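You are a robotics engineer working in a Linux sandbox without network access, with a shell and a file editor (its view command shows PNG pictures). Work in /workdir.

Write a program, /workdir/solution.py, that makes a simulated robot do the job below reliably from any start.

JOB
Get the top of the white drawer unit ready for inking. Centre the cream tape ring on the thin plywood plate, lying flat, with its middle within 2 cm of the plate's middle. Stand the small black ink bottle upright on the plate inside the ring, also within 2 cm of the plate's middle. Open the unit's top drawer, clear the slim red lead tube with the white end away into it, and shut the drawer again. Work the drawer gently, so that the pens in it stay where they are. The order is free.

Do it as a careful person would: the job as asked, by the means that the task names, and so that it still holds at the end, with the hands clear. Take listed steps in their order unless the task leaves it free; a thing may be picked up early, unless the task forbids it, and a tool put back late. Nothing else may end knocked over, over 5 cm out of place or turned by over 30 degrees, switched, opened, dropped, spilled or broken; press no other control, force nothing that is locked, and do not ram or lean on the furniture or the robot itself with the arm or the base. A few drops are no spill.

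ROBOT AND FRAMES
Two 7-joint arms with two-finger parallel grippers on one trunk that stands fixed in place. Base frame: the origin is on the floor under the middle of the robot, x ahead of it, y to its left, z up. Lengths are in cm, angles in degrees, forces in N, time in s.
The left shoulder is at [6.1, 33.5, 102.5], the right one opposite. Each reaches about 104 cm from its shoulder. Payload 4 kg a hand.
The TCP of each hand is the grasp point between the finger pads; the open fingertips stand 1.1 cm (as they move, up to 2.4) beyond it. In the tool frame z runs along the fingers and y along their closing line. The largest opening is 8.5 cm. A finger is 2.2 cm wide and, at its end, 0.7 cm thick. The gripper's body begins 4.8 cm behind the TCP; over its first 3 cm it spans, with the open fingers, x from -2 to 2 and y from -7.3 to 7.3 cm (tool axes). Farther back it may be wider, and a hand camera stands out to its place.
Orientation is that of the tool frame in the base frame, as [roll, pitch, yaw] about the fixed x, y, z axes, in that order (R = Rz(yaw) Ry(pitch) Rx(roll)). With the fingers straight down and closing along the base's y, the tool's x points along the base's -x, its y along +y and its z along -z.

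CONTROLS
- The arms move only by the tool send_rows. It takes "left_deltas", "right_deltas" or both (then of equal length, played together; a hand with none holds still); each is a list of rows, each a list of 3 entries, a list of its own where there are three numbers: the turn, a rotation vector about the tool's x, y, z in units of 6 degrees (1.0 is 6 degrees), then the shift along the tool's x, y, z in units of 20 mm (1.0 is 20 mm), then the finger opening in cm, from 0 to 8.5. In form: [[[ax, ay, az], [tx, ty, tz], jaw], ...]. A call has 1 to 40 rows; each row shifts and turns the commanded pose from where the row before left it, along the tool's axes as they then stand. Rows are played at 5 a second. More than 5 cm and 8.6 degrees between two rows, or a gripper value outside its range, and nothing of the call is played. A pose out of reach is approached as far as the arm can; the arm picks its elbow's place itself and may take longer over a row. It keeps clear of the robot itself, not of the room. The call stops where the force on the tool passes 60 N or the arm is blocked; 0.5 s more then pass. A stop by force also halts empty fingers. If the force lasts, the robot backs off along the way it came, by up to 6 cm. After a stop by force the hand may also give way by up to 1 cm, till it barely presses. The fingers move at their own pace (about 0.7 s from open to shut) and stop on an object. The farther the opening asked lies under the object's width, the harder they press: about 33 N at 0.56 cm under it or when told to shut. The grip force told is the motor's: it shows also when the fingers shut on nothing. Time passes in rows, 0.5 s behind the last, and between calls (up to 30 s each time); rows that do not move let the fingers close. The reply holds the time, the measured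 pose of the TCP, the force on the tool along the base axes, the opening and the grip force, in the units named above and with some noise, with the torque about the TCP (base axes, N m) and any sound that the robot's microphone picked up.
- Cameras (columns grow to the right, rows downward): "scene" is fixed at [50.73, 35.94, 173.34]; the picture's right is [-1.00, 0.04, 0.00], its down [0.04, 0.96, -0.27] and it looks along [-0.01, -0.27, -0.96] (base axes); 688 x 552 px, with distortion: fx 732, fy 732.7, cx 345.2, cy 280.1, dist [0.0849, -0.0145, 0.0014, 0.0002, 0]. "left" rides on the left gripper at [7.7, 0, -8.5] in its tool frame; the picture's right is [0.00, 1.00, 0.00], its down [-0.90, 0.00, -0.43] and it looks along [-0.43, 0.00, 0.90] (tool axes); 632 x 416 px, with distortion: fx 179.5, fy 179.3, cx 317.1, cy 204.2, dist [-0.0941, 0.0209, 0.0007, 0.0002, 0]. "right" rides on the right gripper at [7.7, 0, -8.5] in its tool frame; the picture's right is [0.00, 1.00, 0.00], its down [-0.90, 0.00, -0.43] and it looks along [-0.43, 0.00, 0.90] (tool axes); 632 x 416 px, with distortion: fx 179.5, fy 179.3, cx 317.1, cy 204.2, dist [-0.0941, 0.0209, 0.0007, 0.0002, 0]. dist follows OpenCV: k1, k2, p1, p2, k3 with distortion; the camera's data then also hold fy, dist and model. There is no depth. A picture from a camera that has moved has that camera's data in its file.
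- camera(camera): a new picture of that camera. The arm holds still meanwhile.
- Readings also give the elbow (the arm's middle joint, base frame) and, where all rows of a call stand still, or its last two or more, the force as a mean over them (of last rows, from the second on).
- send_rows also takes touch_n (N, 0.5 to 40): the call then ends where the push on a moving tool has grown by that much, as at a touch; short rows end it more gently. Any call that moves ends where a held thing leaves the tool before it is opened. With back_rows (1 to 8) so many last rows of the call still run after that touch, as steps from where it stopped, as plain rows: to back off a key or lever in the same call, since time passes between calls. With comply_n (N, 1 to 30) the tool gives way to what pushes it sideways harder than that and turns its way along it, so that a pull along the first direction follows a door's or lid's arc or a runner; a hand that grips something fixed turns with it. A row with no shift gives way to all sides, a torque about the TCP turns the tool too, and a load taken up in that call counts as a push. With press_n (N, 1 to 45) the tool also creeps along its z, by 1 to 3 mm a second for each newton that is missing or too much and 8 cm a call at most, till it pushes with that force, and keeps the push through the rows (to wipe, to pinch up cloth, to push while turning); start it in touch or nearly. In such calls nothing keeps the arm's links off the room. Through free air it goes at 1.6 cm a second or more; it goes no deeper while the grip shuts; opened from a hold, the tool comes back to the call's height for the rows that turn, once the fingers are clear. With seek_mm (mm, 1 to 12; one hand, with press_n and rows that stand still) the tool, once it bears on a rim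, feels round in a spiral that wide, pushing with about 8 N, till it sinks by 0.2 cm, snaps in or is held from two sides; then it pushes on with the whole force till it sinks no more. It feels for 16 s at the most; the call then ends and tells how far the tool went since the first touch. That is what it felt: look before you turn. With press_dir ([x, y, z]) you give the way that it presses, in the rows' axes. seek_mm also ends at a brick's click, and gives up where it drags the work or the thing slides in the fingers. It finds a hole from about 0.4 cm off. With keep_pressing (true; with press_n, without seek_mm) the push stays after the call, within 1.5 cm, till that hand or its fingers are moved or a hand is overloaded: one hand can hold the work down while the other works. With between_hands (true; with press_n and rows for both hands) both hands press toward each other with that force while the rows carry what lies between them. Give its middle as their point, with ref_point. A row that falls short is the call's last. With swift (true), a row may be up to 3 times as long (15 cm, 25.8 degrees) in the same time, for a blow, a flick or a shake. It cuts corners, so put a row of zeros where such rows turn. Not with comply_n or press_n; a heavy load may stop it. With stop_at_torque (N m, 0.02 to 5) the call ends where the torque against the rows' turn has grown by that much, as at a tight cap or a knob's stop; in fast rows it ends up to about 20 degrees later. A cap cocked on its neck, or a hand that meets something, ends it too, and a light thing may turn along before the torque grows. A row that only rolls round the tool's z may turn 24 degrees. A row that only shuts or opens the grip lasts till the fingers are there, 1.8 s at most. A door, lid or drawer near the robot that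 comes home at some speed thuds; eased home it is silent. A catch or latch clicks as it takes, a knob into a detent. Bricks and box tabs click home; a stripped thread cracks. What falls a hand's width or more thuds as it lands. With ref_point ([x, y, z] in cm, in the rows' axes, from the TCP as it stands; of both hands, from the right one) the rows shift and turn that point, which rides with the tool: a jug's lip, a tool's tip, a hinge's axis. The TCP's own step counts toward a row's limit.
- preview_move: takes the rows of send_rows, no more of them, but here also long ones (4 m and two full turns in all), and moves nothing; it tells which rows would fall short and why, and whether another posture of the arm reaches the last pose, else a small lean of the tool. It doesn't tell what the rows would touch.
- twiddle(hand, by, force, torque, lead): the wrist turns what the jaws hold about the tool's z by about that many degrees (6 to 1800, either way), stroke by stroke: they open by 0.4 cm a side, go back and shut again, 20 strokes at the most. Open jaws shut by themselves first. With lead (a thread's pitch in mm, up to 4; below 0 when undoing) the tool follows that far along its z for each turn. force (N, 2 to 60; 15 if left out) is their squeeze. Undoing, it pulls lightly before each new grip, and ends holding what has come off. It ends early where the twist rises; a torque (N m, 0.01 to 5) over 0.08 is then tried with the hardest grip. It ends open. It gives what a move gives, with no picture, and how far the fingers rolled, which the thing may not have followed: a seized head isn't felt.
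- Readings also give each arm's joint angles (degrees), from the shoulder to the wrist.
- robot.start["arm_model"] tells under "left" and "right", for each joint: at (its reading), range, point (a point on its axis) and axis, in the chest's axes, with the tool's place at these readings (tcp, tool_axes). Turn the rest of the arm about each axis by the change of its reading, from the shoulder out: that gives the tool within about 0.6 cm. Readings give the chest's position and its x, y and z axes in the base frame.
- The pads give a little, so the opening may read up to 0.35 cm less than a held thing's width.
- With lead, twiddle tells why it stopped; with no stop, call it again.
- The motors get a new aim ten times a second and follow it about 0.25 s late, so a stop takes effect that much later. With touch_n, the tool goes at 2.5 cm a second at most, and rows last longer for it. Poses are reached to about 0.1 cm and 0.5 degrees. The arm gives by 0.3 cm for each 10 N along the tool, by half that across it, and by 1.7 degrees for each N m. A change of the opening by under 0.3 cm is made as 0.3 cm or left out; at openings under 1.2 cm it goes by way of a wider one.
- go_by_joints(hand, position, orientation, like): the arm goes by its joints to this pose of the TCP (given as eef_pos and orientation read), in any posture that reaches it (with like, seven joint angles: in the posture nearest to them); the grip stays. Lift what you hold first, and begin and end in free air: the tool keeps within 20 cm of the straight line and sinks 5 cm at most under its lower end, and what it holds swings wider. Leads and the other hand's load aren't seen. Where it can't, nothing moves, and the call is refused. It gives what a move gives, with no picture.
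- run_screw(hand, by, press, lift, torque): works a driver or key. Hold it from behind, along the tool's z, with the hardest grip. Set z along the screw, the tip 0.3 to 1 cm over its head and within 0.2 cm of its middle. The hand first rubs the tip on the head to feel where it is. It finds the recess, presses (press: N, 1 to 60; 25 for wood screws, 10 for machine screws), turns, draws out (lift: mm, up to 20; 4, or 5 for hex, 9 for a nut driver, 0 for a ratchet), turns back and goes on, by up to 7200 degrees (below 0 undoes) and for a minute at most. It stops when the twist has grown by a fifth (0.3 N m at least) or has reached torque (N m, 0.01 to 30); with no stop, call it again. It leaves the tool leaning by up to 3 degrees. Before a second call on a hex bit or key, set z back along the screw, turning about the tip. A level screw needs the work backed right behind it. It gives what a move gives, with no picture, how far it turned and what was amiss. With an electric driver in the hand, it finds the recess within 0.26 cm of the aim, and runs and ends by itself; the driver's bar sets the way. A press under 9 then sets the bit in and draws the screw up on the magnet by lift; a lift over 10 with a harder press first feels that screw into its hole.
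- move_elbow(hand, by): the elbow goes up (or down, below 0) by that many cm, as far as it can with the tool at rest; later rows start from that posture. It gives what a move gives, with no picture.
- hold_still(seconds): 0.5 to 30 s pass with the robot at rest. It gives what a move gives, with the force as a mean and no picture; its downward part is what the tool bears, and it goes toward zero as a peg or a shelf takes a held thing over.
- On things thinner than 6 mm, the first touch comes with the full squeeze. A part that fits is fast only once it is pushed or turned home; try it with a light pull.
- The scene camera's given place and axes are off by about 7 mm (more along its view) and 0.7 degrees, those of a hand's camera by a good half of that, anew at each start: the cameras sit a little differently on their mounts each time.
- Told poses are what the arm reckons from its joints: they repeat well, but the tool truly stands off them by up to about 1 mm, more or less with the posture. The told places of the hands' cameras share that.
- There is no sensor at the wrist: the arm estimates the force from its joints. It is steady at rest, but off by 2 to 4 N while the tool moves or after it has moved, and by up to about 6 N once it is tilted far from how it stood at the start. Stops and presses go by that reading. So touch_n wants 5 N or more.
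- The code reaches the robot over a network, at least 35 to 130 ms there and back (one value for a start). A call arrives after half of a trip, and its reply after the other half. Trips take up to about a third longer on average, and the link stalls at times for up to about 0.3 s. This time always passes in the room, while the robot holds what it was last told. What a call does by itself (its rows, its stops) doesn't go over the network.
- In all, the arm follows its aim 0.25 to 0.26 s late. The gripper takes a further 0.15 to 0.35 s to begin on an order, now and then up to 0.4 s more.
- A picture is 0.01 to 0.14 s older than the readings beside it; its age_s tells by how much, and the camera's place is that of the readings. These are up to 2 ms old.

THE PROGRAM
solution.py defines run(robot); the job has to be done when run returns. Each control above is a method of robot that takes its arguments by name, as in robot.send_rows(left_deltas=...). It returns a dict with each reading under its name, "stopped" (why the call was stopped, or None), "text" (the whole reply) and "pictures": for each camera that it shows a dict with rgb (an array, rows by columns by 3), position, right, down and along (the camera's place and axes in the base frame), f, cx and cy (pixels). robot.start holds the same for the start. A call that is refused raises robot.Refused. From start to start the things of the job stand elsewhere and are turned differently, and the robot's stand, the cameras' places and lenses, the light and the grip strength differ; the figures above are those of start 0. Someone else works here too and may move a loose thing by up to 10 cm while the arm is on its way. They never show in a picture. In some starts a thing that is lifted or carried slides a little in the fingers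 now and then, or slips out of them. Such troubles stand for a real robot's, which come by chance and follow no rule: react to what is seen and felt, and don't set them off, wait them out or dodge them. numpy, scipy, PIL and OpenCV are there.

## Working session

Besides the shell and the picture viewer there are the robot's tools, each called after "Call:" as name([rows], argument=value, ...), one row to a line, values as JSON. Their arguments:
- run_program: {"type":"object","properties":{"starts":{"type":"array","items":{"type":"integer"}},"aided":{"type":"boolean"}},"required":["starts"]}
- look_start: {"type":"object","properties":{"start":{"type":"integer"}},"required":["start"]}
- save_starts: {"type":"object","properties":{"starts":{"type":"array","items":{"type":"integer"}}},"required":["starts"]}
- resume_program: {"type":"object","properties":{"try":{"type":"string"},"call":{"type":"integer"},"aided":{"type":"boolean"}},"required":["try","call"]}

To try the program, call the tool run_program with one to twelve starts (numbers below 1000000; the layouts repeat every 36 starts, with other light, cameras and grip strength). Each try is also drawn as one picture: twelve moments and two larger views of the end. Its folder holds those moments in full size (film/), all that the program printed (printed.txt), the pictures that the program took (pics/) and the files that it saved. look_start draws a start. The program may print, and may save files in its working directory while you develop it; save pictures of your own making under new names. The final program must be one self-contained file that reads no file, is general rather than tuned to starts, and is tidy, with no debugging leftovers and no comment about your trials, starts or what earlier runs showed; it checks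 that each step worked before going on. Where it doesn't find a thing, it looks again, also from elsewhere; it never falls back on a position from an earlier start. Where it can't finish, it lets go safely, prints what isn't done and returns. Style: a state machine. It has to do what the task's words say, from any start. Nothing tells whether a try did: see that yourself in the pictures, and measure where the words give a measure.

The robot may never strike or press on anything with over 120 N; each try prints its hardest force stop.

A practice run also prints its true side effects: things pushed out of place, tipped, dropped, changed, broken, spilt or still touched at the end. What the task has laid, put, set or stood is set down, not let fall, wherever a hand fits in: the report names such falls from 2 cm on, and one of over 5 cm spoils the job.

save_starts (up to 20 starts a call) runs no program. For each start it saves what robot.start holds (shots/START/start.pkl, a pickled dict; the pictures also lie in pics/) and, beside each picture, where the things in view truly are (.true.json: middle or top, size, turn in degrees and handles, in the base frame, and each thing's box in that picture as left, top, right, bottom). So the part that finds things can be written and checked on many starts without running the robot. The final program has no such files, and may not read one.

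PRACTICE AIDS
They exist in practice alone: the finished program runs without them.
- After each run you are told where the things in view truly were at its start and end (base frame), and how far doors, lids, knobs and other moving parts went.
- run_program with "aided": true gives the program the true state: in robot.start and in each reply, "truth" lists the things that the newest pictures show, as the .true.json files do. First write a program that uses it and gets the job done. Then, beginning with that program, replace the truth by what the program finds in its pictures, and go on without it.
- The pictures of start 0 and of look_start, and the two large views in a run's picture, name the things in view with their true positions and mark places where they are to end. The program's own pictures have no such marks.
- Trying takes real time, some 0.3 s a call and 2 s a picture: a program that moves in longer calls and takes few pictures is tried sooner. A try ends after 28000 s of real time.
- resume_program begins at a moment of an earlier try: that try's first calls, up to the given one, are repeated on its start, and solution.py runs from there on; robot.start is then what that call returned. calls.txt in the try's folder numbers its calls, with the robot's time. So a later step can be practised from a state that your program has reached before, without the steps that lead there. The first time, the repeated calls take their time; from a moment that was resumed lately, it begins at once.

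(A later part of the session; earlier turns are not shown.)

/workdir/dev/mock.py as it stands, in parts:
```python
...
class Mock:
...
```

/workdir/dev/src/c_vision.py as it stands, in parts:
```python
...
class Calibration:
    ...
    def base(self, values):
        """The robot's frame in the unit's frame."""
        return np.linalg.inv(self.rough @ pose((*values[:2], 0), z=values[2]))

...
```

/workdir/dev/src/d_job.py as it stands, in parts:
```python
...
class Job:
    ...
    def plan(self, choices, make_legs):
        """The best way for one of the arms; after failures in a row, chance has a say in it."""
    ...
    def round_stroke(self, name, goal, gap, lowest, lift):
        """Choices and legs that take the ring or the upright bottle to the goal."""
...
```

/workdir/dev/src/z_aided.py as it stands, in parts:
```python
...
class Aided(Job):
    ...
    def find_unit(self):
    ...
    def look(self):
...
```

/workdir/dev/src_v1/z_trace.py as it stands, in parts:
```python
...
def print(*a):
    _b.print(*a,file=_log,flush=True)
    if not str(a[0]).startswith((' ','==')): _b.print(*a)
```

Call:
run_program(starts=[110,113,118,124,125,130,138,141,144,145,148,153])

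```text
start 110: the program ran to its end; ended at 214 s after 101 calls; force stops 0; side effects: none; picture: runs/017_start110/film.png
truly, at the start (base frame, cm): drafting tape middle [79.7, 29.2, 71.3], turned -45.0 degrees; plywood blank middle [77.8, 31.1, 70.2], turned 45.0 degrees; ink bottle middle [79.2, 8.5, 73.3], turned -45.0 degrees; white unit top drawer middle [76.6, 22.9, 61.0], slid to 0.6 (shut 0.0, open 38.0); lead tube middle [64.8, 25.6, 70.4], turned 169.0 degrees; ink bottle cap middle [79.2, 8.5, 76.2], turned -45.0 degrees; brochure middle [50.4, 58.1, 71.2], turned -45.0 degrees; folded drafting arm protractor head middle [89.6, -14.3, 76.6], turned to -0.0 degrees (shut -45.0, open 45.0)
truly, at the end (base frame, cm): drafting tape middle [77.8, 31.2, 71.3], turned -40.0 degrees; plywood blank middle [77.8, 31.1, 70.2], turned 45.0 degrees; ink bottle middle [77.8, 31.2, 73.7], turned -28.0 degrees; white unit top drawer middle [77.0, 23.3, 61.0], slid to -0.0 (shut 0.0, open 38.0); spring clip jaw middle [62.1, 12.1, 48.4], turned to -0.0 degrees (shut 0.0, open 24.0); spring clip jaw middle [67.2, 6.8, 48.4], turned to -0.0 degrees (shut 0.0, open 24.0); ink bottle cap middle [77.8, 31.2, 76.6], turned -28.0 degrees; folded drafting arm protractor head middle [89.6, -14.3, 76.6], turned to -0.0 degrees (shut -45.0, open 45.0); spring clip jaw middle [56.3, 17.7, 48.4], turned to -0.0 degrees (shut 0.0, open 24.0)
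truly, parts that move: white unit top drawer slides from 0 (shut) to 380 (open) mm: 6 at the start, -0 to 219.1 on the way, -0 at the end; folded drafting arm protractor head turns from -45 (shut) to 45 (open) degrees: -0 at the start, -0 to -0 on the way, -0 at the end; spring clip jaw turns from 0 (shut) to 24 (open) degrees: -0 at the start, -0 to -0 on the way, -0 at the end; spring clip jaw turns from 0 (shut) to 24 (open) degrees: -0 at the start, -0 to -0 on the way, -0 at the end; spring clip jaw turns from 0 (shut) to 24 (open) degrees: -0 at the start, -0 to -0 on the way, -0 at the end; spring clip jaw turns from 0 (shut) to 24 (open) degrees: -0 at the start, -0 to -0 on the way, -0 at the end; white unit second drawer slides from 0 (shut) to 380 (open) mm: 30 at the start, 30 to 30 on the way, 30 at the end; white unit third drawer slides from 0 (shut) to 380 (open) mm: 0 at the start, 0 to 0 on the way, 0 at the end
The job is done.

start 113: the program ran to its end; ended at 214 s after 100 calls; force stops 0; side effects: none; picture: runs/017_start113/film.png
truly, at the start (base frame, cm): drafting tape middle [92.0, -0.8, 71.3], turned -90.0 degrees; plywood blank middle [92.0, 2.0, 70.2], turned 0.0 degrees; ink bottle middle [77.0, -15.0, 73.3], turned -90.0 degrees; white unit top drawer middle [85.3, -3.0, 61.0], slid to 0.6 (shut 0.0, open 38.0); lead tube middle [75.7, 7.5, 70.4], turned -167.0 degrees; ink bottle cap middle [77.0, -15.0, 76.2], turned -90.0 degrees; folded drafting arm protractor head middle [68.2, -38.5, 76.6], turned to -0.0 degrees (shut -45.0, open 45.0)
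truly, at the end (base frame, cm): drafting tape middle [92.2, 2.2, 71.3], turned -89.0 degrees; plywood blank middle [92.0, 2.0, 70.2], turned 0.0 degrees; ink bottle middle [92.3, 2.0, 73.7], turned -82.0 degrees; white unit top drawer middle [85.9, -3.0, 61.0], slid to -0.0 (shut 0.0, open 38.0); lead tube middle [77.4, -9.5, 59.2], turned -180.0 degrees; spring clip jaw middle [67.4, -0.3, 48.4], turned to -0.0 degrees (shut 0.0, open 24.0); spring clip jaw middle [67.3, -7.8, 48.4], turned to -0.0 degrees (shut 0.0, open 24.0); ink bottle cap middle [92.3, 2.0, 76.6], turned -82.0 degrees; folded drafting arm protractor head middle [68.2, -38.5, 76.6], turned to -0.0 degrees (shut -45.0, open 45.0); spring clip jaw middle [67.3, 7.6, 48.4], turned to -0.0 degrees (shut 0.0, open 24.0); white unit second drawer middle [83.1, -3.0, 49.9], slid to 3.0 (shut 0.0, open 38.0)
truly, parts that move: white unit top drawer slides from 0 (shut) to 380 (open) mm: 6 at the start, -0 to 218.9 on the way, -0 at the end; folded drafting arm protractor head turns from -45 (shut) to 45 (open) degrees: -0 at the start, -0 to -0 on the way, -0 at the end; spring clip jaw turns from 0 (shut) to 24 (open) degrees: -0 at the start, -0 to -0 on the way, -0 at the end; spring clip jaw turns from 0 (shut) to 24 (open) degrees: -0 at the start, -0 to -0 on the way, -0 at the end; spring clip jaw turns from 0 (shut) to 24 (open) degrees: -0 at the start, -0 to -0 on the way, -0 at the end; white unit second drawer slides from 0 (shut) to 380 (open) mm: 30 at the start, 30 to 30 on the way, 30 at the end; white unit third drawer slides from 0 (shut) to 380 (open) mm: 0 at the start, 0 to 0 on the way, 0 at the end; spring clip jaw turns from 0 (shut) to 24 (open) degrees: -0 at the start, -0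 to -0 on the way, -0 at the end
The job is done.

start 118: the program ran to its end; ended at 224 s after 103 calls; force stops 0; side effects: none; picture: runs/017_start118/film.png
truly, at the start (base frame, cm): drafting tape middle [87.0, 14.2, 71.3], turned -90.0 degrees; plywood blank middle [87.0, 17.0, 70.2], turned 0.0 degrees; ink bottle middle [72.0, 0.0, 73.3], turned -90.0 degrees; white unit top drawer middle [80.3, 12.0, 61.0], slid to 0.6 (shut 0.0, open 38.0); lead tube middle [67.4, 15.2, 70.4], turned 159.0 degrees; folded drafting arm protractor head middle [63.2, -23.5, 76.6], turned to -0.0 degrees (shut -45.0, open 45.0); ink bottle cap middle [72.0, 0.0, 76.2], turned -90.0 degrees; folded drafting arm middle [82.9, -23.0, 75.3], turned -103.0 degrees; casement catalogue middle [63.1, -50.4, 85.8], turned -91.0 degrees; stair catalogue middle [62.6, -51.2, 86.0], turned -91.0 degrees; brochure middle [86.7, 55.4, 71.2], turned -90.0 degrees; stove catalogue middle [62.8, -54.7, 85.8], turned -91.0 degrees
truly, at the end (base frame, cm): drafting tape middle [87.2, 16.8, 71.3], turned -87.0 degrees; plywood blank middle [87.0, 17.0, 70.2], turned 0.0 degrees; ink bottle middle [87.3, 16.6, 73.7], turned -75.0 degrees; white unit top drawer middle [80.9, 12.0, 61.0], slid to -0.0 (shut 0.0, open 38.0); ink bottle cap middle [87.3, 16.6, 76.6], turned -75.0 degrees; spring clip jaw middle [62.4, 14.7, 48.4], turned to -0.0 degrees (shut 0.0, open 24.0); spring clip jaw middle [62.3, 7.2, 48.4], turned to -0.0 degrees (shut 0.0, open 24.0); folded drafting arm protractor head middle [63.2, -23.5, 76.6], turned to -0.0 degrees (shut -45.0, open 45.0); spring clip jaw middle [62.3, 22.6, 48.4], turned to -0.0 degrees (shut 0.0, open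 24.0); brochure middle [86.7, 55.4, 71.2], turned -90.0 degrees; white unit second drawer middle [78.1, 12.0, 49.9], slid to 3.0 (shut 0.0, open 38.0); folded drafting arm middle [82.9, -23.0, 75.3], turned -103.0 degrees
truly, parts that move: white unit top drawer slides from 0 (shut) to 380 (open) mm: 6 at the start, -0 to 220.1 on the way, -0 at the end; folded drafting arm protractor head turns from -45 (shut) to 45 (open) degrees: -0 at the start, -0 to -0 on the way, -0 at the end; spring clip jaw turns from 0 (shut) to 24 (open) degrees: -0 at the start, -0 to -0 on the way, -0 at the end; spring clip jaw turns from 0 (shut) to 24 (open) degrees: -0 at the start, -0 to -0 on the way, -0 at the end; spring clip jaw turns from 0 (shut) to 24 (open) degrees: -0 at the start, -0 to -0 on the way, -0 at the end; white unit second drawer slides from 0 (shut) to 380 (open) mm: 30 at the start, 30 to 30 on the way, 30 at the end; white unit third drawer slides from 0 (shut) to 380 (open) mm: 0 at the start, 0 to 0 on the way, 0 at the end; spring clip jaw turns from 0 (shut) to 24 (open) degrees: -0 at the start, -0 to -0 on the way, -0 at the end
The job is done.

start 124: the program ran to its end; ended at 209 s after 98 calls; force stops 0; side effects: none; picture: runs/017_start124/film.png
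truly, at the start (base frame, cm): drafting tape middle [76.2, 32.7, 71.3], turned -45.0 degrees; plywood blank middle [74.2, 34.6, 70.2], turned 45.0 degrees; ink bottle middle [75.7, 12.0, 73.3], turned -45.0 degrees; white unit top drawer middle [73.1, 26.4, 61.0], slid to 0.6 (shut 0.0, open 38.0); lead tube middle [61.3, 19.0, 70.4], turned -9.0 degrees; brochure middle [46.9, 61.6, 71.2], turned -45.0 degrees; ink bottle cap middle [75.7, 12.0, 76.2], turned -45.0 degrees
truly, at the end (base frame, cm): drafting tape middle [74.5, 34.7, 71.3], turned -43.0 degrees; plywood blank middle [74.3, 34.6, 70.2], turned 45.0 degrees; ink bottle middle [74.6, 34.7, 73.7], turned -33.0 degrees; white unit top drawer middle [73.5, 26.8, 61.0], slid to 0.0 (shut 0.0, open 38.0); lead tube middle [72.1, 16.1, 59.2], turned 45.0 degrees; spring clip jaw middle [58.5, 15.6, 48.4], turned to -0.0 degrees (shut 0.0, open 24.0); spring clip jaw middle [63.7, 10.3, 48.4], turned to -0.0 degrees (shut 0.0, open 24.0); folded drafting arm protractor head middle [86.0, -10.8, 76.6], turned to -0.0 degrees (shut -45.0, open 45.0); ink bottle cap middle [74.6, 34.7, 76.6], turned -33.0 degrees; spring clip jaw middle [52.8, 21.2, 48.4], turned to -0.0 degrees (shut 0.0, open 24.0); white unit second drawer middle [71.5, 24.8, 49.9], slid to 3.0 (shut 0.0, open 38.0)
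truly, parts that move: white unit top drawer slides from 0 (shut) to 380 (open) mm: 6 at the start, -0 to 218.1 on the way, 0 at the end; spring clip jaw turns from 0 (shut) to 24 (open) degrees: -0 at the start, -0 to -0 on the way, -0 at the end; spring clip jaw turns from 0 (shut) to 24 (open) degrees: -0 at the start, -0 to -0 on the way, -0 at the end; folded drafting arm protractor head turns from -45 (shut) to 45 (open) degrees: -0 at the start, -0 to -0 on the way, -0 at the end; white unit second drawer slides from 0 (shut) to 380 (open) mm: 30 at the start, 30 to 30 on the way, 30 at the end; spring clip jaw turns from 0 (shut) to 24 (open) degrees: -0 at the start, -0 to -0 on the way, -0 at the end; white unit third drawer slides from 0 (shut) to 380 (open) mm: 0 at the start, 0 to 0 on the way, 0 at the end; spring clip jaw turns from 0 (shut) to 24 (open) degrees: -0 at the start, -0 to -0 on the way, -0 at the end
The job is done.

start 125: the program ran to its end; ended at 243 s after 101 calls; force stops 0; side effects: none; picture: runs/017_start125/film.png
truly, at the start (base frame, cm): drafting tape middle [87.0, 4.2, 71.3], turned -90.0 degrees; plywood blank middle [87.0, 7.0, 70.2], turned 0.0 degrees; ink bottle middle [72.0, -10.0, 73.3], turned -90.0 degrees; white unit top drawer middle [80.3, 2.0, 61.0], slid to 0.6 (shut 0.0, open 38.0); lead tube middle [68.4, 12.3, 70.4], turned 33.0 degrees; folded drafting arm protractor head middle [63.2, -33.5, 76.6], turned to -0.0 degrees (shut -45.0, open 45.0); ink bottle cap middle [72.0, -10.0, 76.2], turned -90.0 degrees; folded drafting arm middle [82.9, -33.0, 75.3], turned -103.0 degrees; casement catalogue middle [63.1, -60.4, 85.8], turned -91.0 degrees; stair catalogue middle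 [62.6, -61.2, 86.0], turned -91.0 degrees
truly, at the end (base frame, cm): drafting tape middle [87.2, 7.0, 71.3], turned -89.0 degrees; plywood blank middle [87.0, 7.0, 70.2], turned 0.0 degrees; ink bottle middle [87.2, 6.9, 73.7], turned -75.0 degrees; white unit top drawer middle [80.9, 2.0, 61.0], slid to 0.0 (shut 0.0, open 38.0); bin bag roll tail middle [44.5, -64.8, 71.0], its own corners [[40.5, -58.3, 70.5], [39.9, -70.3, 71.0], [48.4, -70.8, 70.8], [49.0, -58.8, 70.5]], 96% lying open; spring clip jaw middle [62.4, 4.7, 48.4], turned to -0.0 degrees (shut 0.0, open 24.0); spring clip jaw middle [62.3, -2.8, 48.4], turned to -0.0 degrees (shut 0.0, open 24.0); folded drafting arm protractor head middle [63.2, -33.5, 76.6], turned to -0.0 degrees (shut -45.0, open 45.0); ink bottle cap middle [87.2, 6.9, 76.6], turned -75.0 degrees; spring clip jaw middle [62.3, 12.6, 48.4], turned to -0.0 degrees (shut 0.0, open 24.0); bin bag roll middle [48.2, -75.2, 73.8], turned -93.0 degrees; drawing stencil middle [71.7, 6.8, 47.3], turned -90.0 degrees
truly, parts that move: white unit top drawer slides from 0 (shut) to 380 (open) mm: 6 at the start, -0 to 220.5 on the way, 0 at the end; folded drafting arm protractor head turns from -45 (shut) to 45 (open) degrees: -0 at the start, -0 to -0 on the way, -0 at the end; spring clip jaw turns from 0 (shut) to 24 (open) degrees: -0 at the start, -0 to -0 on the way, -0 at the end; spring clip jaw turns from 0 (shut) to 24 (open) degrees: -0 at the start, -0 to -0 on the way, -0 at the end; spring clip jaw turns from 0 (shut) to 24 (open) degrees: -0 at the start, -0 to -0 on the way, -0 at the end; white unit second drawer slides from 0 (shut) to 380 (open) mm: 30 at the start, 30 to 30 on the way, 30 at the end; white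 unit third drawer slides from 0 (shut) to 380 (open) mm: 0 at the start, 0 to 0 on the way, 0 at the end; spring clip jaw turns from 0 (shut) to 24 (open) degrees: -0 at the start, -0 to -0 on the way, -0 at the end
The job is done.

start 130: the program ran to its end; ended at 266 s after 119 calls; force stops 0; side effects: none; picture: runs/017_start130/film.png
truly, at the start (base frame, cm): drafting tape middle [72.7, 36.2, 71.3], turned -45.0 degrees; plywood blank middle [70.7, 38.2, 70.2], turned 45.0 degrees; ink bottle middle [72.1, 15.6, 73.3], turned -45.0 degrees; white unit top drawer middle [69.5, 29.9, 61.0], slid to 0.6 (shut 0.0, open 38.0); lead tube middle [54.7, 34.1, 70.4], turned -138.0 degrees; ink bottle cap middle [72.1, 15.6, 76.2], turned -45.0 degrees; folded drafting arm protractor head middle [82.5, -7.3, 76.6], turned to -0.0 degrees (shut -45.0, open 45.0); brochure middle [43.4, 65.2, 71.2], turned -45.0 degrees
truly, at the end (base frame, cm): drafting tape middle [70.8, 38.1, 71.3], turned -43.0 degrees; plywood blank middle [70.7, 38.2, 70.2], turned 45.0 degrees; ink bottle middle [70.7, 38.1, 73.7], turned -33.0 degrees; white unit top drawer middle [69.9, 30.3, 61.0], slid to 0.0 (shut 0.0, open 38.0); lead tube middle [68.6, 19.8, 59.2], turned -135.0 degrees; ink bottle cap middle [70.7, 38.1, 76.6], turned -33.0 degrees; spring clip jaw middle [55.0, 19.2, 48.4], turned to -0.0 degrees (shut 0.0, open 24.0); spring clip jaw middle [60.1, 13.8, 48.4], turned to -0.0 degrees (shut 0.0, open 24.0); folded drafting arm protractor head middle [82.5, -7.3, 76.6], turned to -0.0 degrees (shut -45.0, open 45.0); spring clip jaw middle [49.3, 24.7, 48.4], turned to -0.0 degrees (shut 0.0, open 24.0)
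truly, parts that move: white unit top drawer slides from 0 (shut) to 380 (open) mm: 6 at the start, -0 to 219.6 on the way, 0 at the end; folded drafting arm protractor head turns from -45 (shut) to 45 (open) degrees: -0 at the start, -0 to -0 on the way, -0 at the end; spring clip jaw turns from 0 (shut) to 24 (open) degrees: -0 at the start, -0 to -0 on the way, -0 at the end; spring clip jaw turns from 0 (shut) to 24 (open) degrees: -0 at the start, -0 to -0 on the way, -0 at the end; spring clip jaw turns from 0 (shut) to 24 (open) degrees: -0 at the start, -0 to -0 on the way, -0 at the end; white unit second drawer slides from 0 (shut) to 380 (open) mm: 30 at the start, 30 to 30 on the way, 30 at the end; white unit third drawer slides from 0 (shut) to 380 (open) mm: 0 at the start, 0 to 0 on the way, 0 at the end; spring clip jaw turns from 0 (shut) to 24 (open) degrees: -0 at the start, -0 to -0 on the way, -0 at the end
STOW_TUBE: the tube is not seen from close by
The job is done.

start 138: the program ran to its end; ended at 200 s after 95 calls; force stops 0; side effects: none; picture: runs/017_start138/film.png
truly, at the start (base frame, cm): drafting tape middle [87.0, -5.8, 71.3], turned -90.0 degrees; plywood blank middle [87.0, -3.0, 70.2], turned 0.0 degrees; ink bottle middle [72.0, -20.0, 73.3], turned -90.0 degrees; white unit top drawer middle [80.3, -8.0, 61.0], slid to 0.6 (shut 0.0, open 38.0); lead tube middle [70.1, -5.1, 70.4], turned -10.0 degrees; folded drafting arm protractor head middle [63.2, -43.5, 76.6], turned to -0.0 degrees (shut -45.0, open 45.0); folded drafting arm middle [82.9, -43.0, 75.3], turned -103.0 degrees; ink bottle cap middle [72.0, -20.0, 76.2], turned -90.0 degrees; magazine file middle [61.8, -74.7, 86.2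], turned -91.0 degrees; bin bag roll tail middle [44.4, -74.8, 71.0], its own corners [[40.5, -68.3, 70.5], [39.9, -80.3, 71.0], [48.4, -80.8, 70.8], [49.0, -68.8, 70.5]], 96% lying open
truly, at the end (base frame, cm): drafting tape middle [87.1, -3.1, 71.3], turned -87.0 degrees; plywood blank middle [87.0, -3.0, 70.2], turned 0.0 degrees; ink bottle middle [87.2, -3.0, 73.7], turned -75.0 degrees; white unit top drawer middle [80.9, -8.0, 61.0], slid to -0.0 (shut 0.0, open 38.0); folded drafting arm middle [82.9, -43.0, 75.3], turned -103.0 degrees; ink bottle cap middle [87.2, -3.0, 76.6], turned -75.0 degrees; folded drafting arm protractor head middle [63.2, -43.5, 76.6], turned to -0.0 degrees (shut -45.0, open 45.0); spring clip jaw middle [62.4, -5.3, 48.4], turned to -0.0 degrees (shut 0.0, open 24.0); spring clip jaw middle [62.3, -12.8, 48.4], turned to -0.0 degrees (shut 0.0, open 24.0); spring clip jaw middle [62.3, 2.6, 48.4], turned to -0.0 degrees (shut 0.0, open 24.0); white unit second drawer middle [78.1, -8.0, 49.9], slid to 3.0 (shut 0.0, open 38.0)
truly, parts that move: white unit top drawer slides from 0 (shut) to 380 (open) mm: 6 at the start, -0 to 219.4 on the way, -0 at the end; folded drafting arm protractor head turns from -45 (shut) to 45 (open) degrees: -0 at the start, -0 to -0 on the way, -0 at the end; spring clip jaw turns from 0 (shut) to 24 (open) degrees: -0 at the start, -0 to -0 on the way, -0 at the end; spring clip jaw turns from 0 (shut) to 24 (open) degrees: -0 at the start, -0 to -0 on the way, -0 at the end; spring clip jaw turns from 0 (shut) to 24 (open) degrees: -0 at the start, -0 to -0 on the way, -0 at the end; white unit second drawer slides from 0 (shut) to 380 (open) mm: 30 at the start, 30 to 30 on the way,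 30 at the end; white unit third drawer slides from 0 (shut) to 380 (open) mm: 0 at the start, 0 to 0 on the way, 0 at the end; spring clip jaw turns from 0 (shut) to 24 (open) degrees: -0 at the start, -0 to -0 on the way, -0 at the end
The job is done.

start 141: the program ran to its end; ended at 217 s after 101 calls; force stops 0; side effects: none; picture: runs/017_start141/film.png
truly, at the start (base frame, cm): drafting tape middle [79.7, 29.2, 71.3], turned -45.0 degrees; plywood blank middle [77.8, 31.1, 70.2], turned 45.0 degrees; ink bottle middle [79.2, 8.5, 73.3], turned -45.0 degrees; white unit top drawer middle [76.6, 22.9, 61.0], slid to 0.6 (shut 0.0, open 38.0); lead tube middle [68.0, 20.0, 70.4], turned 120.0 degrees; lettering machine p key middle [14.9, 86.2, 81.2], slid to -0.0 (shut 0.0, open 0.3); lettering machine clear key middle [10.4, 82.8, 81.2], slid to -0.0 (shut 0.0, open 0.3); lettering machine l key middle [11.6, 85.6, 81.2], slid to -0.0 (shut 0.0, open 0.3); lettering machine write button middle [16.9, 89.4, 81.2], slid to -0.0 (shut 0.0, open 0.3); lettering machine o key middle [12.9, 88.2, 81.2], slid to -0.0 (shut 0.0, open 0.3); lettering machine k key middle [9.6, 87.5, 81.2], slid to -0.0 (shut 0.0, open 0.3); lettering machine i key middle [10.9, 90.2, 81.2], slid to -0.0 (shut 0.0, open 0.3); lettering machine m key middle [6.3, 86.9, 81.2], slid to -0.0 (shut 0.0, open 0.3); lettering machine j key middle [7.6, 89.5, 81.2], slid to -0.0 (shut 0.0, open 0.3); lettering machine u key middle [8.9, 92.1, 81.2], slid to -0.0 (shut 0.0, open 0.3); lettering machine n key middle [4.3, 88.9, 81.2], slid to -0.0 (shut 0.0, open 0.3)
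truly, at the end (base frame, cm): drafting tape middle [77.9, 31.2, 71.3], turned -43.0 degrees; plywood blank middle [77.8, 31.1, 70.2], turned 45.0 degrees; ink bottle middle [77.9, 31.2, 73.7], turned -28.0 degrees; white unit top drawer middle [77.0, 23.3, 61.0], slid to -0.0 (shut 0.0, open 38.0); spring clip jaw middle [62.1, 12.1, 48.4], turned to -0.0 degrees (shut 0.0, open 24.0); spring clip jaw middle [67.2, 6.8, 48.4], turned to -0.0 degrees (shut 0.0, open 24.0); ink bottle cap middle [77.9, 31.2, 76.6], turned -28.0 degrees; folded drafting arm protractor head middle [89.6, -14.3, 76.6], turned to -0.0 degrees (shut -45.0, open 45.0); spring clip jaw middle [56.3, 17.7, 48.4], turned to -0.0 degrees (shut 0.0, open 24.0)
truly, parts that move: white unit top drawer slides from 0 (shut) to 380 (open) mm: 6 at the start, -0 to 220.5 on the way, -0 at the end; lettering machine p key slides from 0 (shut) to 3 (open) mm: -0 at the start, -0 to -0 on the way, -0 at the end; lettering machine clear key slides from 0 (shut) to 3 (open) mm: -0 at the start, -0 to -0 on the way, -0 at the end; lettering machine l key slides from 0 (shut) to 3 (open) mm: -0 at the start, -0 to -0 on the way, -0 at the end; lettering machine write button slides from 0 (shut) to 3 (open) mm: -0 at the start, -0 to -0 on the way, -0 at the end; lettering machine o key slides from 0 (shut) to 3 (open) mm: -0 at the start, -0 to -0 on the way, -0 at the end; lettering machine k key slides from 0 (shut) to 3 (open) mm: -0 at the start, -0 to -0 on the way, -0 at the end; lettering machine i key slides from 0 (shut) to 3 (open) mm: -0 at the start, -0 to -0 on the way, -0 at the end
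The job is done.

start 144: the program ran to its end; ended at 246 s after 120 calls; force stops 0; side effects: none; picture: runs/017_start144/film.png
truly, at the start (base frame, cm): drafting tape middle [69.1, 25.6, 71.3], turned -45.0 degrees; plywood blank middle [67.2, 27.6, 70.2], turned 45.0 degrees; ink bottle middle [68.6, 5.0, 73.3], turned -45.0 degrees; white unit top drawer middle [66.0, 19.3, 61.0], slid to 0.6 (shut 0.0, open 38.0); lead tube middle [59.8, 13.9, 70.4], turned -113.0 degrees; ink bottle cap middle [68.6, 5.0, 76.2], turned -45.0 degrees; folded drafting arm protractor head middle [79.0, -17.8, 76.6], turned to -0.0 degrees (shut -45.0, open 45.0); folded drafting arm middle [92.6, -3.5, 75.3], turned -58.0 degrees
truly, at the end (base frame, cm): drafting tape middle [67.3, 27.6, 71.3], turned -43.0 degrees; plywood blank middle [67.2, 27.6, 70.2], turned 45.0 degrees; ink bottle middle [67.3, 27.6, 73.7], turned -35.0 degrees; white unit top drawer middle [66.4, 19.8, 61.0], slid to -0.0 (shut 0.0, open 38.0); lead tube middle [64.0, 8.1, 59.2], turned -134.0 degrees; folded drafting arm protractor head middle [79.0, -17.8, 76.6], turned to -0.0 degrees (shut -45.0, open 45.0); folded drafting arm middle [92.6, -3.5, 75.3], turned -58.0 degrees; spring clip jaw middle [56.6, 3.2, 48.4], turned to -0.0 degrees (shut 0.0, open 24.0); ink bottle cap middle [67.3, 27.6, 76.6], turned -35.0 degrees; spring clip jaw middle [51.5, 8.6, 48.4], turned to -0.0 degrees (shut 0.0, open 24.0)
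truly, parts that move: white unit top drawer slides from 0 (shut) to 380 (open) mm: 6 at the start, -0 to 219.9 on the way, -0 at the end; folded drafting arm protractor head turns from -45 (shut) to 45 (open) degrees: -0 at the start, -0 to -0 on the way, -0 at the end; spring clip jaw turns from 0 (shut) to 24 (open) degrees: -0 at the start, -0 to -0 on the way, -0 at the end; spring clip jaw turns from 0 (shut) to 24 (open) degrees: -0 at the start, -0 to -0 on the way, -0 at the end; spring clip jaw turns from 0 (shut) to 24 (open) degrees: -0 at the start, -0 to -0 on the way, -0 at the end; white unit second drawer slides from 0 (shut) to 380 (open) mm: 30 at the start, 30 to 30 on the way, 30 at the end; white unit third drawer slides from 0 (shut) to 380 (open) mm: 0 at the start, 0 to 0 on the way, 0 at the end; spring clip jaw turns from 0 (shut) to 24 (open) degrees: -0 at the start, -0 to -0 on the way, -0 at the end
STAND_BOTTLE: the right hand was stopped: stopped in row 4 (right hand): the held thing left the tool; the commanded pose is now the measured one
The job is done.

start 145: the program ran to its end; ended at 201 s after 101 calls; force stops 0; side effects: none; picture: runs/017_start145/film.png
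truly, at the start (base frame, cm): drafting tape middle [30.8, 77.0, 71.3], turned 0.0 degrees; plywood blank middle [28.0, 77.0, 70.2], turned 90.0 degrees; ink bottle middle [45.0, 62.0, 73.3], turned 0.0 degrees; white unit top drawer middle [33.0, 70.3, 61.0], slid to 0.6 (shut 0.0, open 38.0); lead tube middle [32.7, 57.6, 70.4], turned -18.0 degrees; ink bottle cap middle [45.0, 62.0, 76.2], turned 0.0 degrees; brochure middle [-10.4, 76.8, 71.2], turned 0.0 degrees
truly, at the end (base frame, cm): drafting tape middle [28.1, 77.2, 71.3], turned 1.0 degrees; plywood blank middle [28.0, 77.0, 70.2], turned 90.0 degrees; ink bottle middle [28.2, 77.3, 73.7], turned 27.0 degrees; white unit top drawer middle [33.0, 70.9, 61.0], slid to 0.0 (shut 0.0, open 38.0); folded drafting arm protractor head middle [68.5, 53.2, 76.6], turned to -0.0 degrees (shut -45.0, open 45.0); spring clip jaw middle [37.8, 52.3, 48.4], turned to -0.0 degrees (shut 0.0, open 24.0); folded drafting arm middle [68.0, 72.9, 75.3], turned -13.0 degrees; spring clip jaw middle [30.3, 52.4, 48.4], turned to -0.0 degrees (shut 0.0, open 24.0); ink bottle cap middle [28.2, 77.3, 76.6], turned 27.0 degrees; spring clip jaw middle [22.4, 52.3, 48.4], turned to -0.0 degrees (shut 0.0, open 24.0)
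truly, parts that move: white unit top drawer slides from 0 (shut) to 380 (open) mm: 6 at the start, -0 to 218.2 on the way, 0 at the end; folded drafting arm protractor head turns from -45 (shut) to 45 (open) degrees: -0 at the start, -0 to -0 on the way, -0 at the end; spring clip jaw turns from 0 (shut) to 24 (open) degrees: -0 at the start, -0 to -0 on the way, -0 at the end; spring clip jaw turns from 0 (shut) to 24 (open) degrees: -0 at the start, -0 to -0 on the way, -0 at the end; spring clip jaw turns from 0 (shut) to 24 (open) degrees: -0 at the start, -0 to -0 on the way, -0 at the end; white unit second drawer slides from 0 (shut) to 380 (open) mm: 30 at the start, 30 to 30 on the way, 30 at the end; spring clip jaw turns from 0 (shut) to 24 (open) degrees: -0 at the start, -0 to -0 on the way, -0 at the end; white unit third drawer slides from 0 (shut) to 380 (open) mm: 0 at the start, 0 to 0 on the way, 0 at the end
The job is done.

start 148: the program ran to its end; ended at 218 s after 101 calls; force stops 0; side effects: none; picture: runs/017_start148/film.png
truly, at the start (base frame, cm): drafting tape middle [72.7, 29.2, 71.3], turned -45.0 degrees; plywood blank middle [70.7, 31.1, 70.2], turned 45.0 degrees; ink bottle middle [72.1, 8.5, 73.3], turned -45.0 degrees; white unit top drawer middle [69.5, 22.9, 61.0], slid to 0.6 (shut 0.0, open 38.0); lead tube middle [54.2, 23.5, 70.4], turned 10.0 degrees; ink bottle cap middle [72.1, 8.5, 76.2], turned -45.0 degrees; folded drafting arm protractor head middle [82.5, -14.3, 76.6], turned to -0.0 degrees (shut -45.0, open 45.0); brochure middle [43.4, 58.1, 71.2], turned -45.0 degrees
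truly, at the end (base frame, cm): drafting tape middle [70.7, 31.3, 71.3], turned -43.0 degrees; plywood blank middle [70.7, 31.1, 70.2], turned 45.0 degrees; ink bottle middle [70.9, 31.4, 73.7], turned -27.0 degrees; white unit top drawer middle [69.9, 23.3, 61.0], slid to -0.0 (shut 0.0, open 38.0); spring clip jaw middle [55.0, 12.1, 48.4], turned to -0.0 degrees (shut 0.0, open 24.0); spring clip jaw middle [60.1, 6.8, 48.4], turned to -0.0 degrees (shut 0.0, open 24.0); ink bottle cap middle [70.9, 31.4, 76.6], turned -27.0 degrees; folded drafting arm protractor head middle [82.5, -14.3, 76.6], turned to -0.0 degrees (shut -45.0, open 45.0); spring clip jaw middle [49.2, 17.7, 48.4], turned to -0.0 degrees (shut 0.0, open 24.0); white unit second drawer middle [67.9, 21.3, 49.9], slid to 3.0 (shut 0.0, open 38.0)
truly, parts that move: white unit top drawer slides from 0 (shut) to 380 (open) mm: 6 at the start, -0 to 221.1 on the way, -0 at the end; folded drafting arm protractor head turns from -45 (shut) to 45 (open) degrees: -0 at the start, -0 to -0 on the way, -0 at the end; spring clip jaw turns from 0 (shut) to 24 (open) degrees: -0 at the start, -0 to -0 on the way, -0 at the end; spring clip jaw turns from 0 (shut) to 24 (open) degrees: -0 at the start, -0 to -0 on the way, -0 at the end; spring clip jaw turns from 0 (shut) to 24 (open) degrees: -0 at the start, -0 to -0 on the way, -0 at the end; white unit second drawer slides from 0 (shut) to 380 (open) mm: 30 at the start, 30 to 30 on the way, 30 at the end; white unit third drawer slides from 0 (shut) to 380 (open) mm: 0 at the start, 0 to 0 on the way, 0 at the end; spring clip jaw turns from 0 (shut) to 24 (open) degrees: -0 at the start, -0 to -0 on the way, -0 at the end
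The job is done.

start 153: the program ran to its end; ended at 190 s after 96 calls; force stops 0; side effects: none; picture: runs/017_start153/film.png
truly, at the start (base frame, cm): drafting tape middle [79.7, 22.1, 71.3], turned -45.0 degrees; plywood blank middle [77.8, 24.1, 70.2], turned 45.0 degrees; ink bottle middle [79.2, 1.4, 73.3], turned -45.0 degrees; white unit top drawer middle [76.6, 15.8, 61.0], slid to 0.6 (shut 0.0, open 38.0); lead tube middle [67.2, 12.5, 70.4], turned 26.0 degrees; folded drafting arm protractor head middle [89.6, -21.4, 76.6], turned to -0.0 degrees (shut -45.0, open 45.0); ink bottle cap middle [79.2, 1.4, 76.2], turned -45.0 degrees
truly, at the end (base frame, cm): drafting tape middle [77.8, 24.3, 71.3], turned -43.0 degrees; plywood blank middle [77.8, 24.1, 70.2], turned 45.0 degrees; ink bottle middle [77.9, 24.1, 73.7], turned -32.0 degrees; white unit top drawer middle [77.0, 16.2, 61.0], slid to 0.0 (shut 0.0, open 38.0); lead tube middle [75.6, 5.7, 59.2], turned 45.0 degrees; folded drafting arm protractor head middle [89.6, -21.4, 76.6], turned to -0.0 degrees (shut -45.0, open 45.0); spring clip jaw middle [67.2, -0.3, 48.4], turned to -0.0 degrees (shut 0.0, open 24.0); folded drafting arm middle [103.2, -7.1, 75.3], turned -58.0 degrees; spring clip jaw middle [62.1, 5.1, 48.4], turned to -0.0 degrees (shut 0.0, open 24.0); ink bottle cap middle [77.9, 24.1, 76.6], turned -32.0 degrees; spring clip jaw middle [56.3, 10.6, 48.4], turned to -0.0 degrees (shut 0.0, open 24.0)
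truly, parts that move: white unit top drawer slides from 0 (shut) to 380 (open) mm: 6 at the start, -0 to 219 on the way, 0 at the end; folded drafting arm protractor head turns from -45 (shut) to 45 (open) degrees: -0 at the start, -0 to -0 on the way, -0 at the end; spring clip jaw turns from 0 (shut) to 24 (open) degrees: -0 at the start, -0 to -0 on the way, -0 at the end; spring clip jaw turns from 0 (shut) to 24 (open) degrees: -0 at the start, -0 to -0 on the way, -0 at the end; spring clip jaw turns from 0 (shut) to 24 (open) degrees: -0 at the start, -0 to -0 on the way, -0 at the end; white unit second drawer slides from 0 (shut) to 380 (open) mm: 30 at the start, 30 to 30 on the way, 30 at the end; white unit third drawer slides from 0 (shut) to 380 (open) mm: 0 at the start, 0 to 0 on the way, 0 at the end; spring clip jaw turns from 0 (shut) to 24 (open) degrees: -0 at the start, -0 to -0 on the way, -0 at the end
The job is done.
```

```bash
cd /workdir/runs; grep -v " hop " 017_start130/log.txt | grep -B7 -A22 "not seen from close" | cut -c1-220; echo; grep -v " hop \|    t" /tmp/mock_22_3.txt | cut -c1-160 | head -40; echo;  grep -v " hop \|    t" /tmp/mock_9_3.txt | cut -c1-160 | tail -32
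```

```text
== STOW_TUBE
  plan right [0, 18] cost 2.4 q [14, 36, -43, 116, -123, -29, 129] cpu 0.0
    t64 r 2  [-21.4, 0.07, 84.48] F [1.3, -1.4, 0.1] gap 8.51 0.1  
  look 5 r [-16, 0, 95] tr 21.95 -   pl*(27.2,5.0) ri*(27.2,2.3) bo*(12.2,-12.1) tu*(13.7,13.4,-3) | pl 0.10/0.0 ri 0.28/0.6 bo 0.15/0.3 tu 0.38/0.5 cpu0.4
  spots [(0.0, [-10.1, -6.5]), (0.04, [-10.1, -5.0]), (0.15, [-11.6, -6.5]), (0.15, [-8.6, -6.5]), (0.19, [-11.6, -5.0])]
  plan right [0, 22, 0, 0, [-8.6, -6.5], 0, False] cost 3.3 q [44, 73, -50, 41, -118, -61, 143] cpu 1.8
  look 6 r [14, 14, 92] tr 21.95 -   pl(27.2,5.0) ri(27.2,2.1) bo(12.2,-12.1) | pl 0.86/1.0 ri 1.04/1.0 bo 0.83/0.6 tu 0.40/0.7 cpu0.8
STOW_TUBE: the tube is not seen from close by
== RECOVER
  look 7 r [14, 14, 92] tr 21.95 -   pl(27.2,5.0) ri(27.2,2.2) bo(12.2,-12.1) | pl 0.86/1.0 ri 1.05/1.0 bo 0.88/0.6 tu 0.44/0.7 cpu0.8
== SURVEY
  plan right [-30, 18] cost 3.2 q [42, 68, -52, 39, -118, -77, 121] cpu 0.0
  look 8 r [10, 5, 99] tr 21.95 -   pl(27.2,5.0) ri(27.2,2.2) bo(12.2,-12.1) tu(9.9,8.4,-1) | pl 0.96/1.0 ri 1.05/1.0 bo 0.92/0.7 tu 1.00/1.0 cpu0.8
  plan right [0, 55] cost 1.7 q [2, 70, -67, 127, -31, -65, 70] cpu 0.0
  look 9 r [-13, 0, 96] tr 21.95 -   pl(27.2,5.0) ri(27.2,2.2) bo(12.2,-12.1) tu(9.9,8.4,-1) | pl 0.88/1.0 ri 1.02/1.0 bo 1.06/0.9 tu 1.08/1.0 cpu0.8
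  plan right [0, 18] cost 2.2 q [-1, 59, -79, 115, -97, -61, 111] cpu 0.0
  look 10 r [-16, 0, 95] tr 21.95 -   pl*(27.2,5.0) ri*(27.2,2.2) bo*(12.2,-12.1) tu(9.9,8.4,-1) | pl 0.10/0.0 ri 0.28/0.6 bo 0.16/0.2 tu 0.53/0.3 cpu0.4
  fit 3 0.62 [12.2, -11.9, -7.4, 70.0, -1.7]
  plan right [0, 18] cost 0.8 q [8, 69, -67, 67, -111, -62, 155] cpu 0.0
  look 11 r [5, -12, 94] tr 21.95 -   pl(27.2,5.0) ri*(27.2,2.2) bo(12.2,-12.0) tu(9.9,8.4,-1) | pl 0.74/0.5 ri 0.54/0.3 bo 1.04/1.0 tu 1.10/1.0 cpu0.6
  fit 3 0.68 [12.3, -12.0, 4.7, 70.0, -0.8]
  plan right [0, 18] cost 0.3 q [31, 69, -67, 67, -105, -66, 130] cpu 0.0
  look 12 r [5, 12, 94] tr 21.95 -   pl(27.2,5.0) ri(27.2,2.2) bo(12.2,-12.0) tu(10.0,8.3,-1) | pl 0.76/0.5 ri 0.58/0.3 bo 0.95/0.6 tu 0.95/1.0 cpu0.6
  fit 3 0.63 [12.2, -12.0, -1.2, 70.0, -2.9]
  plan right [0, 33] cost 0.9 q [33, 81, -61, 34, -108, -51, 159] cpu 0.0
  look 13 r [20, 0, 92] tr 21.95 -   pl(27.2,5.0) ri(27.2,2.3) bo*(12.2,-12.0) tu*(10.0,8.3,-1) | pl 0.92/0.9 ri 1.03/1.0 bo 0.27/0.4 tu 0.10/0.0 cpu0.5
  fit 3 0.55 [12.2, -12.0, -1.2, 70.0, -2.9]
  plan right [0, 18] cost 2.4 q [1, 50, -69, 115, -103, -50, 114] cpu 0.0
  look 14 r [-16, 0, 95] tr 21.95 -   pl*(27.2,5.0) ri*(27.2,2.3) bo*(12.2,-12.0) tu(10.0,8.3,-1) | pl 0.10/0.0 ri 0.29/0.6 bo 0.17/0.3 tu 0.58/0.3 cpu0.4
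  fit 3 0.26 [12.1, -11.6, 5.8, 70.0, -5.4]

moved lead tube [11.4 14.9 70.4] -155
== SURVEY
  plan right [0, 55] cost 1.9 q [31, 45, -17, 128, -8, -47, 16] cpu 0.0
  plan right [30, 18] cost 4.6 q [31, 62, -13, 39, 1, 66, 39] cpu 0.1
== OPEN_DRAWER
  plan right [62, 90, -30] cost 2.9 q [9, 83, -10, 99, -115, 57, 81] cpu 0.5
== STOW_TUBE
  plan right [30, 33] cost 2.3 q [11, 39, 0, 124, -87, 30, 146] cpu 0.0
  plan left [0, 12, 0, 0, [-10.2, -6.5], 0, False] cost 4.8 q [33, 63, 72, 91, -57, 85, -157] cpu 2.8
STOW_TUBE: no clear way for the left arm
== RECOVER
== SURVEY
  plan right [30, 18] cost 4.5 q [38, 61, 13, 40, -25, 68, 49] cpu 0.0
  plan right [0, 55] cost 2.1 q [31, 45, -17, 128, -8, -47, 16] cpu 0.0
  plan right [0, 18] cost 2.2 q [44, 28, -1, 117, 0, 17, 1] cpu 0.0
== STOW_TUBE
  plan right [0, 18] cost 1.3 q [44, 28, -1, 117, 0, 17, 1] cpu 0.0
  plan left [0, 12, 0, 0, [-10.2, -6.5], 0, False] cost 4.8 q [33, 63, 72, 91, -57, 85, -157] cpu 2.6
STOW_TUBE: no clear way for the left arm
== RECOVER
== SURVEY
  plan right [-30, 18] cost 5.0 q [55, 60, 0, 40, 13, 66, -43] cpu 0.0
  plan right [0, 45] cost 2.4 q [43, 32, -1, 114, 0, -11, 0] cpu 0.0
  plan right [30, 33] cost 3.8 q [-23, 52, -50, 122, 68, 8, 0] cpu 0.0
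== CENTRE_RING
  plan right [0, 61, False] cost 3.8 q [45, 72, -1, 66, 1, -19, 0] cpu 0.2
== STAND_BOTTLE
  plan right [0, 48, False] cost 2.5 q [36, 53, -1, 93, 1, -14, 0] cpu 0.2
== STOW_TUBE
  plan right [0, 18] cost 2.1 q [44, 28, -1, 117, 0, 17, 1] cpu 0.0
  plan left [0, 12, 0, 0, [-10.2, -6.5], 0, False] cost 4.8 q [33, 63, 72, 91, -57, 85, -157] cpu 2.6
STOW_TUBE: no clear way for the left arm
== RECOVER
== SURVEY
  plan right [-30, 18] cost 4.2 q [55, 60, 0, 40, 13, 66, -43] cpu 0.0
  plan right [0, 55] cost 2.0 q [44, 43, 0, 129, 1, -46, 0] cpu 0.0
  plan right [0, 18] cost 2.0 q [44, 28, -1, 117, 0, 17, 1] cpu 0.0
== STOW_TUBE
  plan right [0, 18] cost 1.3 q [44, 28, -1, 117, 0, 17, 1] cpu 0.0
  plan left [0, 12, 0, 0, [-10.2, -6.5], 0, False] cost 4.8 q [33, 63, 72, 91, -57, 85, -157] cpu 2.5

== STAND_BOTTLE
STAND_BOTTLE: no arm has a clear way to do it
== RECOVER
== SURVEY
  plan right [15, 18] cost 5.3 q [3, 67, -67, 56, 56, 68, 8] cpu 0.1
  plan right [0, 45] cost 2.7 q [-23, 60, -78, 116, 112, 39, -68] cpu 0.0
== STAND_BOTTLE
STAND_BOTTLE: no arm has a clear way to do it
== RECOVER
== SURVEY
  plan right [30, 18] cost 5.6 q [6, 70, -64, 40, 48, 75, 35] cpu 0.0
  plan right [0, 45] cost 3.8 q [-23, 60, -78, 116, 112, 39, -68] cpu 0.0
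== STAND_BOTTLE
STAND_BOTTLE: no arm has a clear way to do it
== RECOVER
== SURVEY
  plan right [-30, 18] cost 6.5 q [18, 66, -68, 60, 74, 75, -59] cpu 0.0
  plan right [-15, 45] cost 3.9 q [-3, 60, -78, 118, 117, 65, -99] cpu 0.0
== STAND_BOTTLE
STAND_BOTTLE: no arm has a clear way to do it
== RECOVER
== SURVEY
  plan right [-30, 18] cost 6.6 q [18, 66, -68, 60, 74, 75, -59] cpu 0.0
  plan right [0, 45] cost 4.3 q [-23, 60, -78, 116, 112, 39, -68] cpu 0.0
== STAND_BOTTLE
STAND_BOTTLE: no arm has a clear way to do it
== RECOVER
== SURVEY
  plan right [-30, 18] cost 6.6 q [18, 66, -68, 60, 74, 75, -59] cpu 0.0
  plan right [-30, 55] cost 2.8 q [26, 71, -67, 116, 126, 96, -131] cpu 0.0
== FINISH
Not done: the ink bottle does not stand in the ring; the ink bottle is not at the plate's middle.
```

```bash
cd /workdir/dev; cat src/z_aided.py; cat > feas.py <<'E'
"""Which places of bottle / plate can be planned for, by robot stand."""
import sys,io,contextlib
from mock import *
def setup(s):
    m=Mock(s); J=Aided(m)
    with contextlib.redirect_stdout(io.StringIO()): J.find_unit(); J.look()
    J.scene.things.pop('tube'); J.scene.travel=0
    return J
def ok(J,stroke):
    try:
        with contextlib.redirect_stdout(io.StringIO()): p=J.plan(*stroke)
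        return p.arm.side[0]
    except Setback: return '.'
def one(a):
    s,what=a; J=setup(s); T=J.scene.things; out=[]
    T['ring']=T['ring']._replace(x=T['plate'].x,y=T['plate'].y)
    if what=='bottle':
        for y in(-4,-8,-12,-14,-16):
            r=''
            for x in(3,6,9,12,15,18,21):
                T['bottle']=T['bottle']._replace(x=x,y=y)
                r+=ok(J,J.round_stroke('bottle',lambda:(T['ring'].xy,70.4),7.0,lowest=2.35,lift=3.5)) if np.hypot(x-12.2,y+12)<10.1 else ' '
            out.append(r)
    else:
        for y in(12,8,5,0,-4):
            r=''
            for x in(19,23,27,31,34,37):
                if np.hypot(x-27.2,y-5)>10.1: r+='  '; continue
                T['plate']=T['plate']._replace(x=x,y=y); T['ring']=T['ring']._replace(x=x,y=y-2.7)
                r+=ok(J,J.round_stroke('ring',lambda:(T['plate'].xy,70.4),8.5,lowest=0.45,lift=1.7))
                T['ring']=T['ring']._replace(y=y)
                r+=ok(J,J.round_stroke('bottle',lambda:(T['ring'].xy,70.4),7.0,lowest=2.35,lift=3.5))
            out.append(r)
    return f'{s:2d} {J.body.base[:2,3].round()} '+' | '.join(out)
if __name__=='__main__':
    from multiprocessing import Pool
    with Pool(2) as p:
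        for r in p.imap(one,[(s,sys.argv[1]) for s in(0,1,2,3,5,6,8,9,10,12,17,19,30,31)]): print(r,flush=True)
E
time python3 feas.py bottle; time python3 feas.py plate
```

```text
# ---- development stand-in for the eyes (mock only) ----
import types, time
class Aided(Job):
    now=''
    def find_unit(self):
        t=[t for t in self.robot.start['truth'] if t['name']=='white unit top drawer'][0]
        a=-np.array(t['axis']); a/=norm(a)
        o=np.array(t['handles'][0])+a*(t['now']-BAR_X); o[2]=0
        self.body.set_base(np.linalg.inv(pose(o,z=bearing(a))))
        self.eyes={s:np.array([7.7,0,-8.5]) for s in SIDES}; self.calibration=True
        self.scene.free_spots=lambda view:[(abs(x-10)/4,np.array([FRONT_THICKNESS-self.scene.travel+x,-6.5])) for x in (8.5,10,11.5)]
        self.scene.gauge_bottle=lambda:True
        self.look()
        return State.SURVEY
    def has_moved(self,name): return False
    def look(self):
        B=self.body.base; seen=set(); S=self.scene
        for t in self.robot.camera(camera=self.side)['truth']:
            if 'centre' not in t: continue
            p=apply(B,[t['centre']])[0]
            if t['name']=='white unit top drawer': S.travel=t['now']; seen.add('handle')
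            n={'drafting tape':'ring','plywood blank':'plate','ink bottle':'bottle','lead tube':'tube'}.get(t['name'])
            if not n: continue
            seen.add(n)
            if n=='tube' and p[2]<68: S.stowed=True; continue
            S.things[n]=Thing(*p[:2],t['yaw']+bearing(B[:,0]),t['foot_top_z'][0],0,0.2)
        return seen
 0 [-40.  33.]   rrrr  | rrrrrrr | rrrrrrr | lrrrrrr | lllllll
 1 [-50.  33.]   llll  | lllllll | lllllll | lllllll | lllllll
 2 [-50.  38.]   rrrr  | rrrrrrr | rrrrrrr | rllrrrr | lll....
 3 [-45.  33.]   rrrr  | rrrrrrr | rrrrrrr | llllrrr | lllllll
 5 [-65.   3.]   rrrr  | rrrrrrr | rrlllrr | lllllll | .......
 6 [-50.  28.]   llll  | lllllll | lllllll | lllllll | lllllll
 8 [-50.  33.]   rrrr  | lrrrrrr | rrrrrrr | lllllrr | llllll.
 9 [-45.  43.]   rrrr  | rrrrrrr | rrrrrrr | rrrrrrr | lll....
10 [-60. -12.]   llll  | lllllll | lllllll | lllllll | lllllll
12 [-45.  38.]   rrrr  | rrrrrrr | rrrrrrr | rrrrrrr | llll...
17 [-60.  -2.]   rrrr  | rrrrrrr | lllllll | lllllll | l......
19 [-40.  38.]   rrrr  | rrrrrrr | rrrrrrr | rrrrrrr | lllll..
30 [-60.   8.]   rrrr  | rrrrrrr | rrrrrrr | lllllrr | .......
31 [-45.  28.]   llll  | lllllll | lllllrr | lllllll | lllllll
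 0 [-40.  33.]   rrrrrrrr   | rrrrrrrrrr   | rrrrrrrrrrrr | rrrrrrrrrr   |   rrrrrr    
 1 [-50.  33.]   llllllll   | llllllllll   | llllllllllll | llllllllll   |   llllll    
 2 [-50.  38.]   rrrrllll   | rrrrrrllll   | rrrrrrllllll | rrrrrrllll   |   rrrrll    
 3 [-45.  33.]   rrrrrrrr   | rrrrrrrrrl   | rrrrrrrrrlll | rrrrrrrrll   |   rrrrrr    
 5 [-65.   3.]   rlrlllll   | rrrrrlrl.l   | rrrlrlrlll.. | rrrrrlrlrl   |   rrrrrr    
 6 [-50.  28.]   llllllll   | lrllllllll   | llllllllllll | llllllllll   |   llllll    
 8 [-50.  33.]   rrrrllll   | rrrrrrllll   | rrrrrrllllll | rrrrrrllll   |   rrrlll    
 9 [-45.  43.]   rrrrrrrr   | rrrrrrrrrr   | rrrrrrrrlrll | rrrrrrrrlr   |   rrrrrr    
10 [-60. -12.]   llllllll   | llllllllll   | rlrlrlllllll | rlrlrlllll   |   rlrlrl    
12 [-45.  38.]   rrrrrrrr   | rrrrrrrrrr   | rrrrrrrrrrll | rrrrrrrrlr   |   rrrrrr    
17 [-60.  -2.]   rlrlllll   | rlrlrlrlll   | rlrlrlrlrlll | rrrlrlrlrl   |   rrrrrl    
19 [-40.  38.]   rrrrrrrr   | rrrrrrrrrr   | rrrrrrrrrrrr | rrrrrrrrrr   |   rrrrrr    
30 [-60.   8.]   rrrrrrrr   | rrrrrrrrrr   | rrrrrrrrrrrr | rrrrrrrrrr   |   rrrrrr    
31 [-45.  28.]   rrllllll   | rrlrllllll   | rrlrllllllll | rrrrrlllll   |   rrrlll    
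real	1m33.035s
user	2m55.115s
sys	0m2.969s

real	1m27.975s
user	2m46.192s
sys	0m1.614s
```

```bash
cd /workdir/dev; sed -e "s/for y in(-4,-8,-12,-14,-16)/for y in(-15,-16)/; s/,7.0,lowest=2.35/,float(sys.argv[2]),lowest=2.35/; s/for s in(0,1,2,3,5,6,8,9,10,12,17,19,30,31)/for s in(2,5,9,17,30)/" feas.py > feas2.py; python3 feas2.py bottle 7; python3 feas2.py bottle 4.6
```

```text
 2 [-50.  38.] lrrrrrr | lll....
 5 [-65.   3.] lllllll | .......
 9 [-45.  43.] rrrrrrr | lll....
17 [-60.  -2.] lllllll | l......
30 [-60.   8.] lllllll | .......
 2 [-50.  38.] llrrrrr | rrrrl..
 5 [-65.   3.] lllllll | lllllll
 9 [-45.  43.] rrrrrrr | rrrrrrr
17 [-60.  -2.] lllllll | llllll.
30 [-60.   8.] lllllrr | lllllll
```

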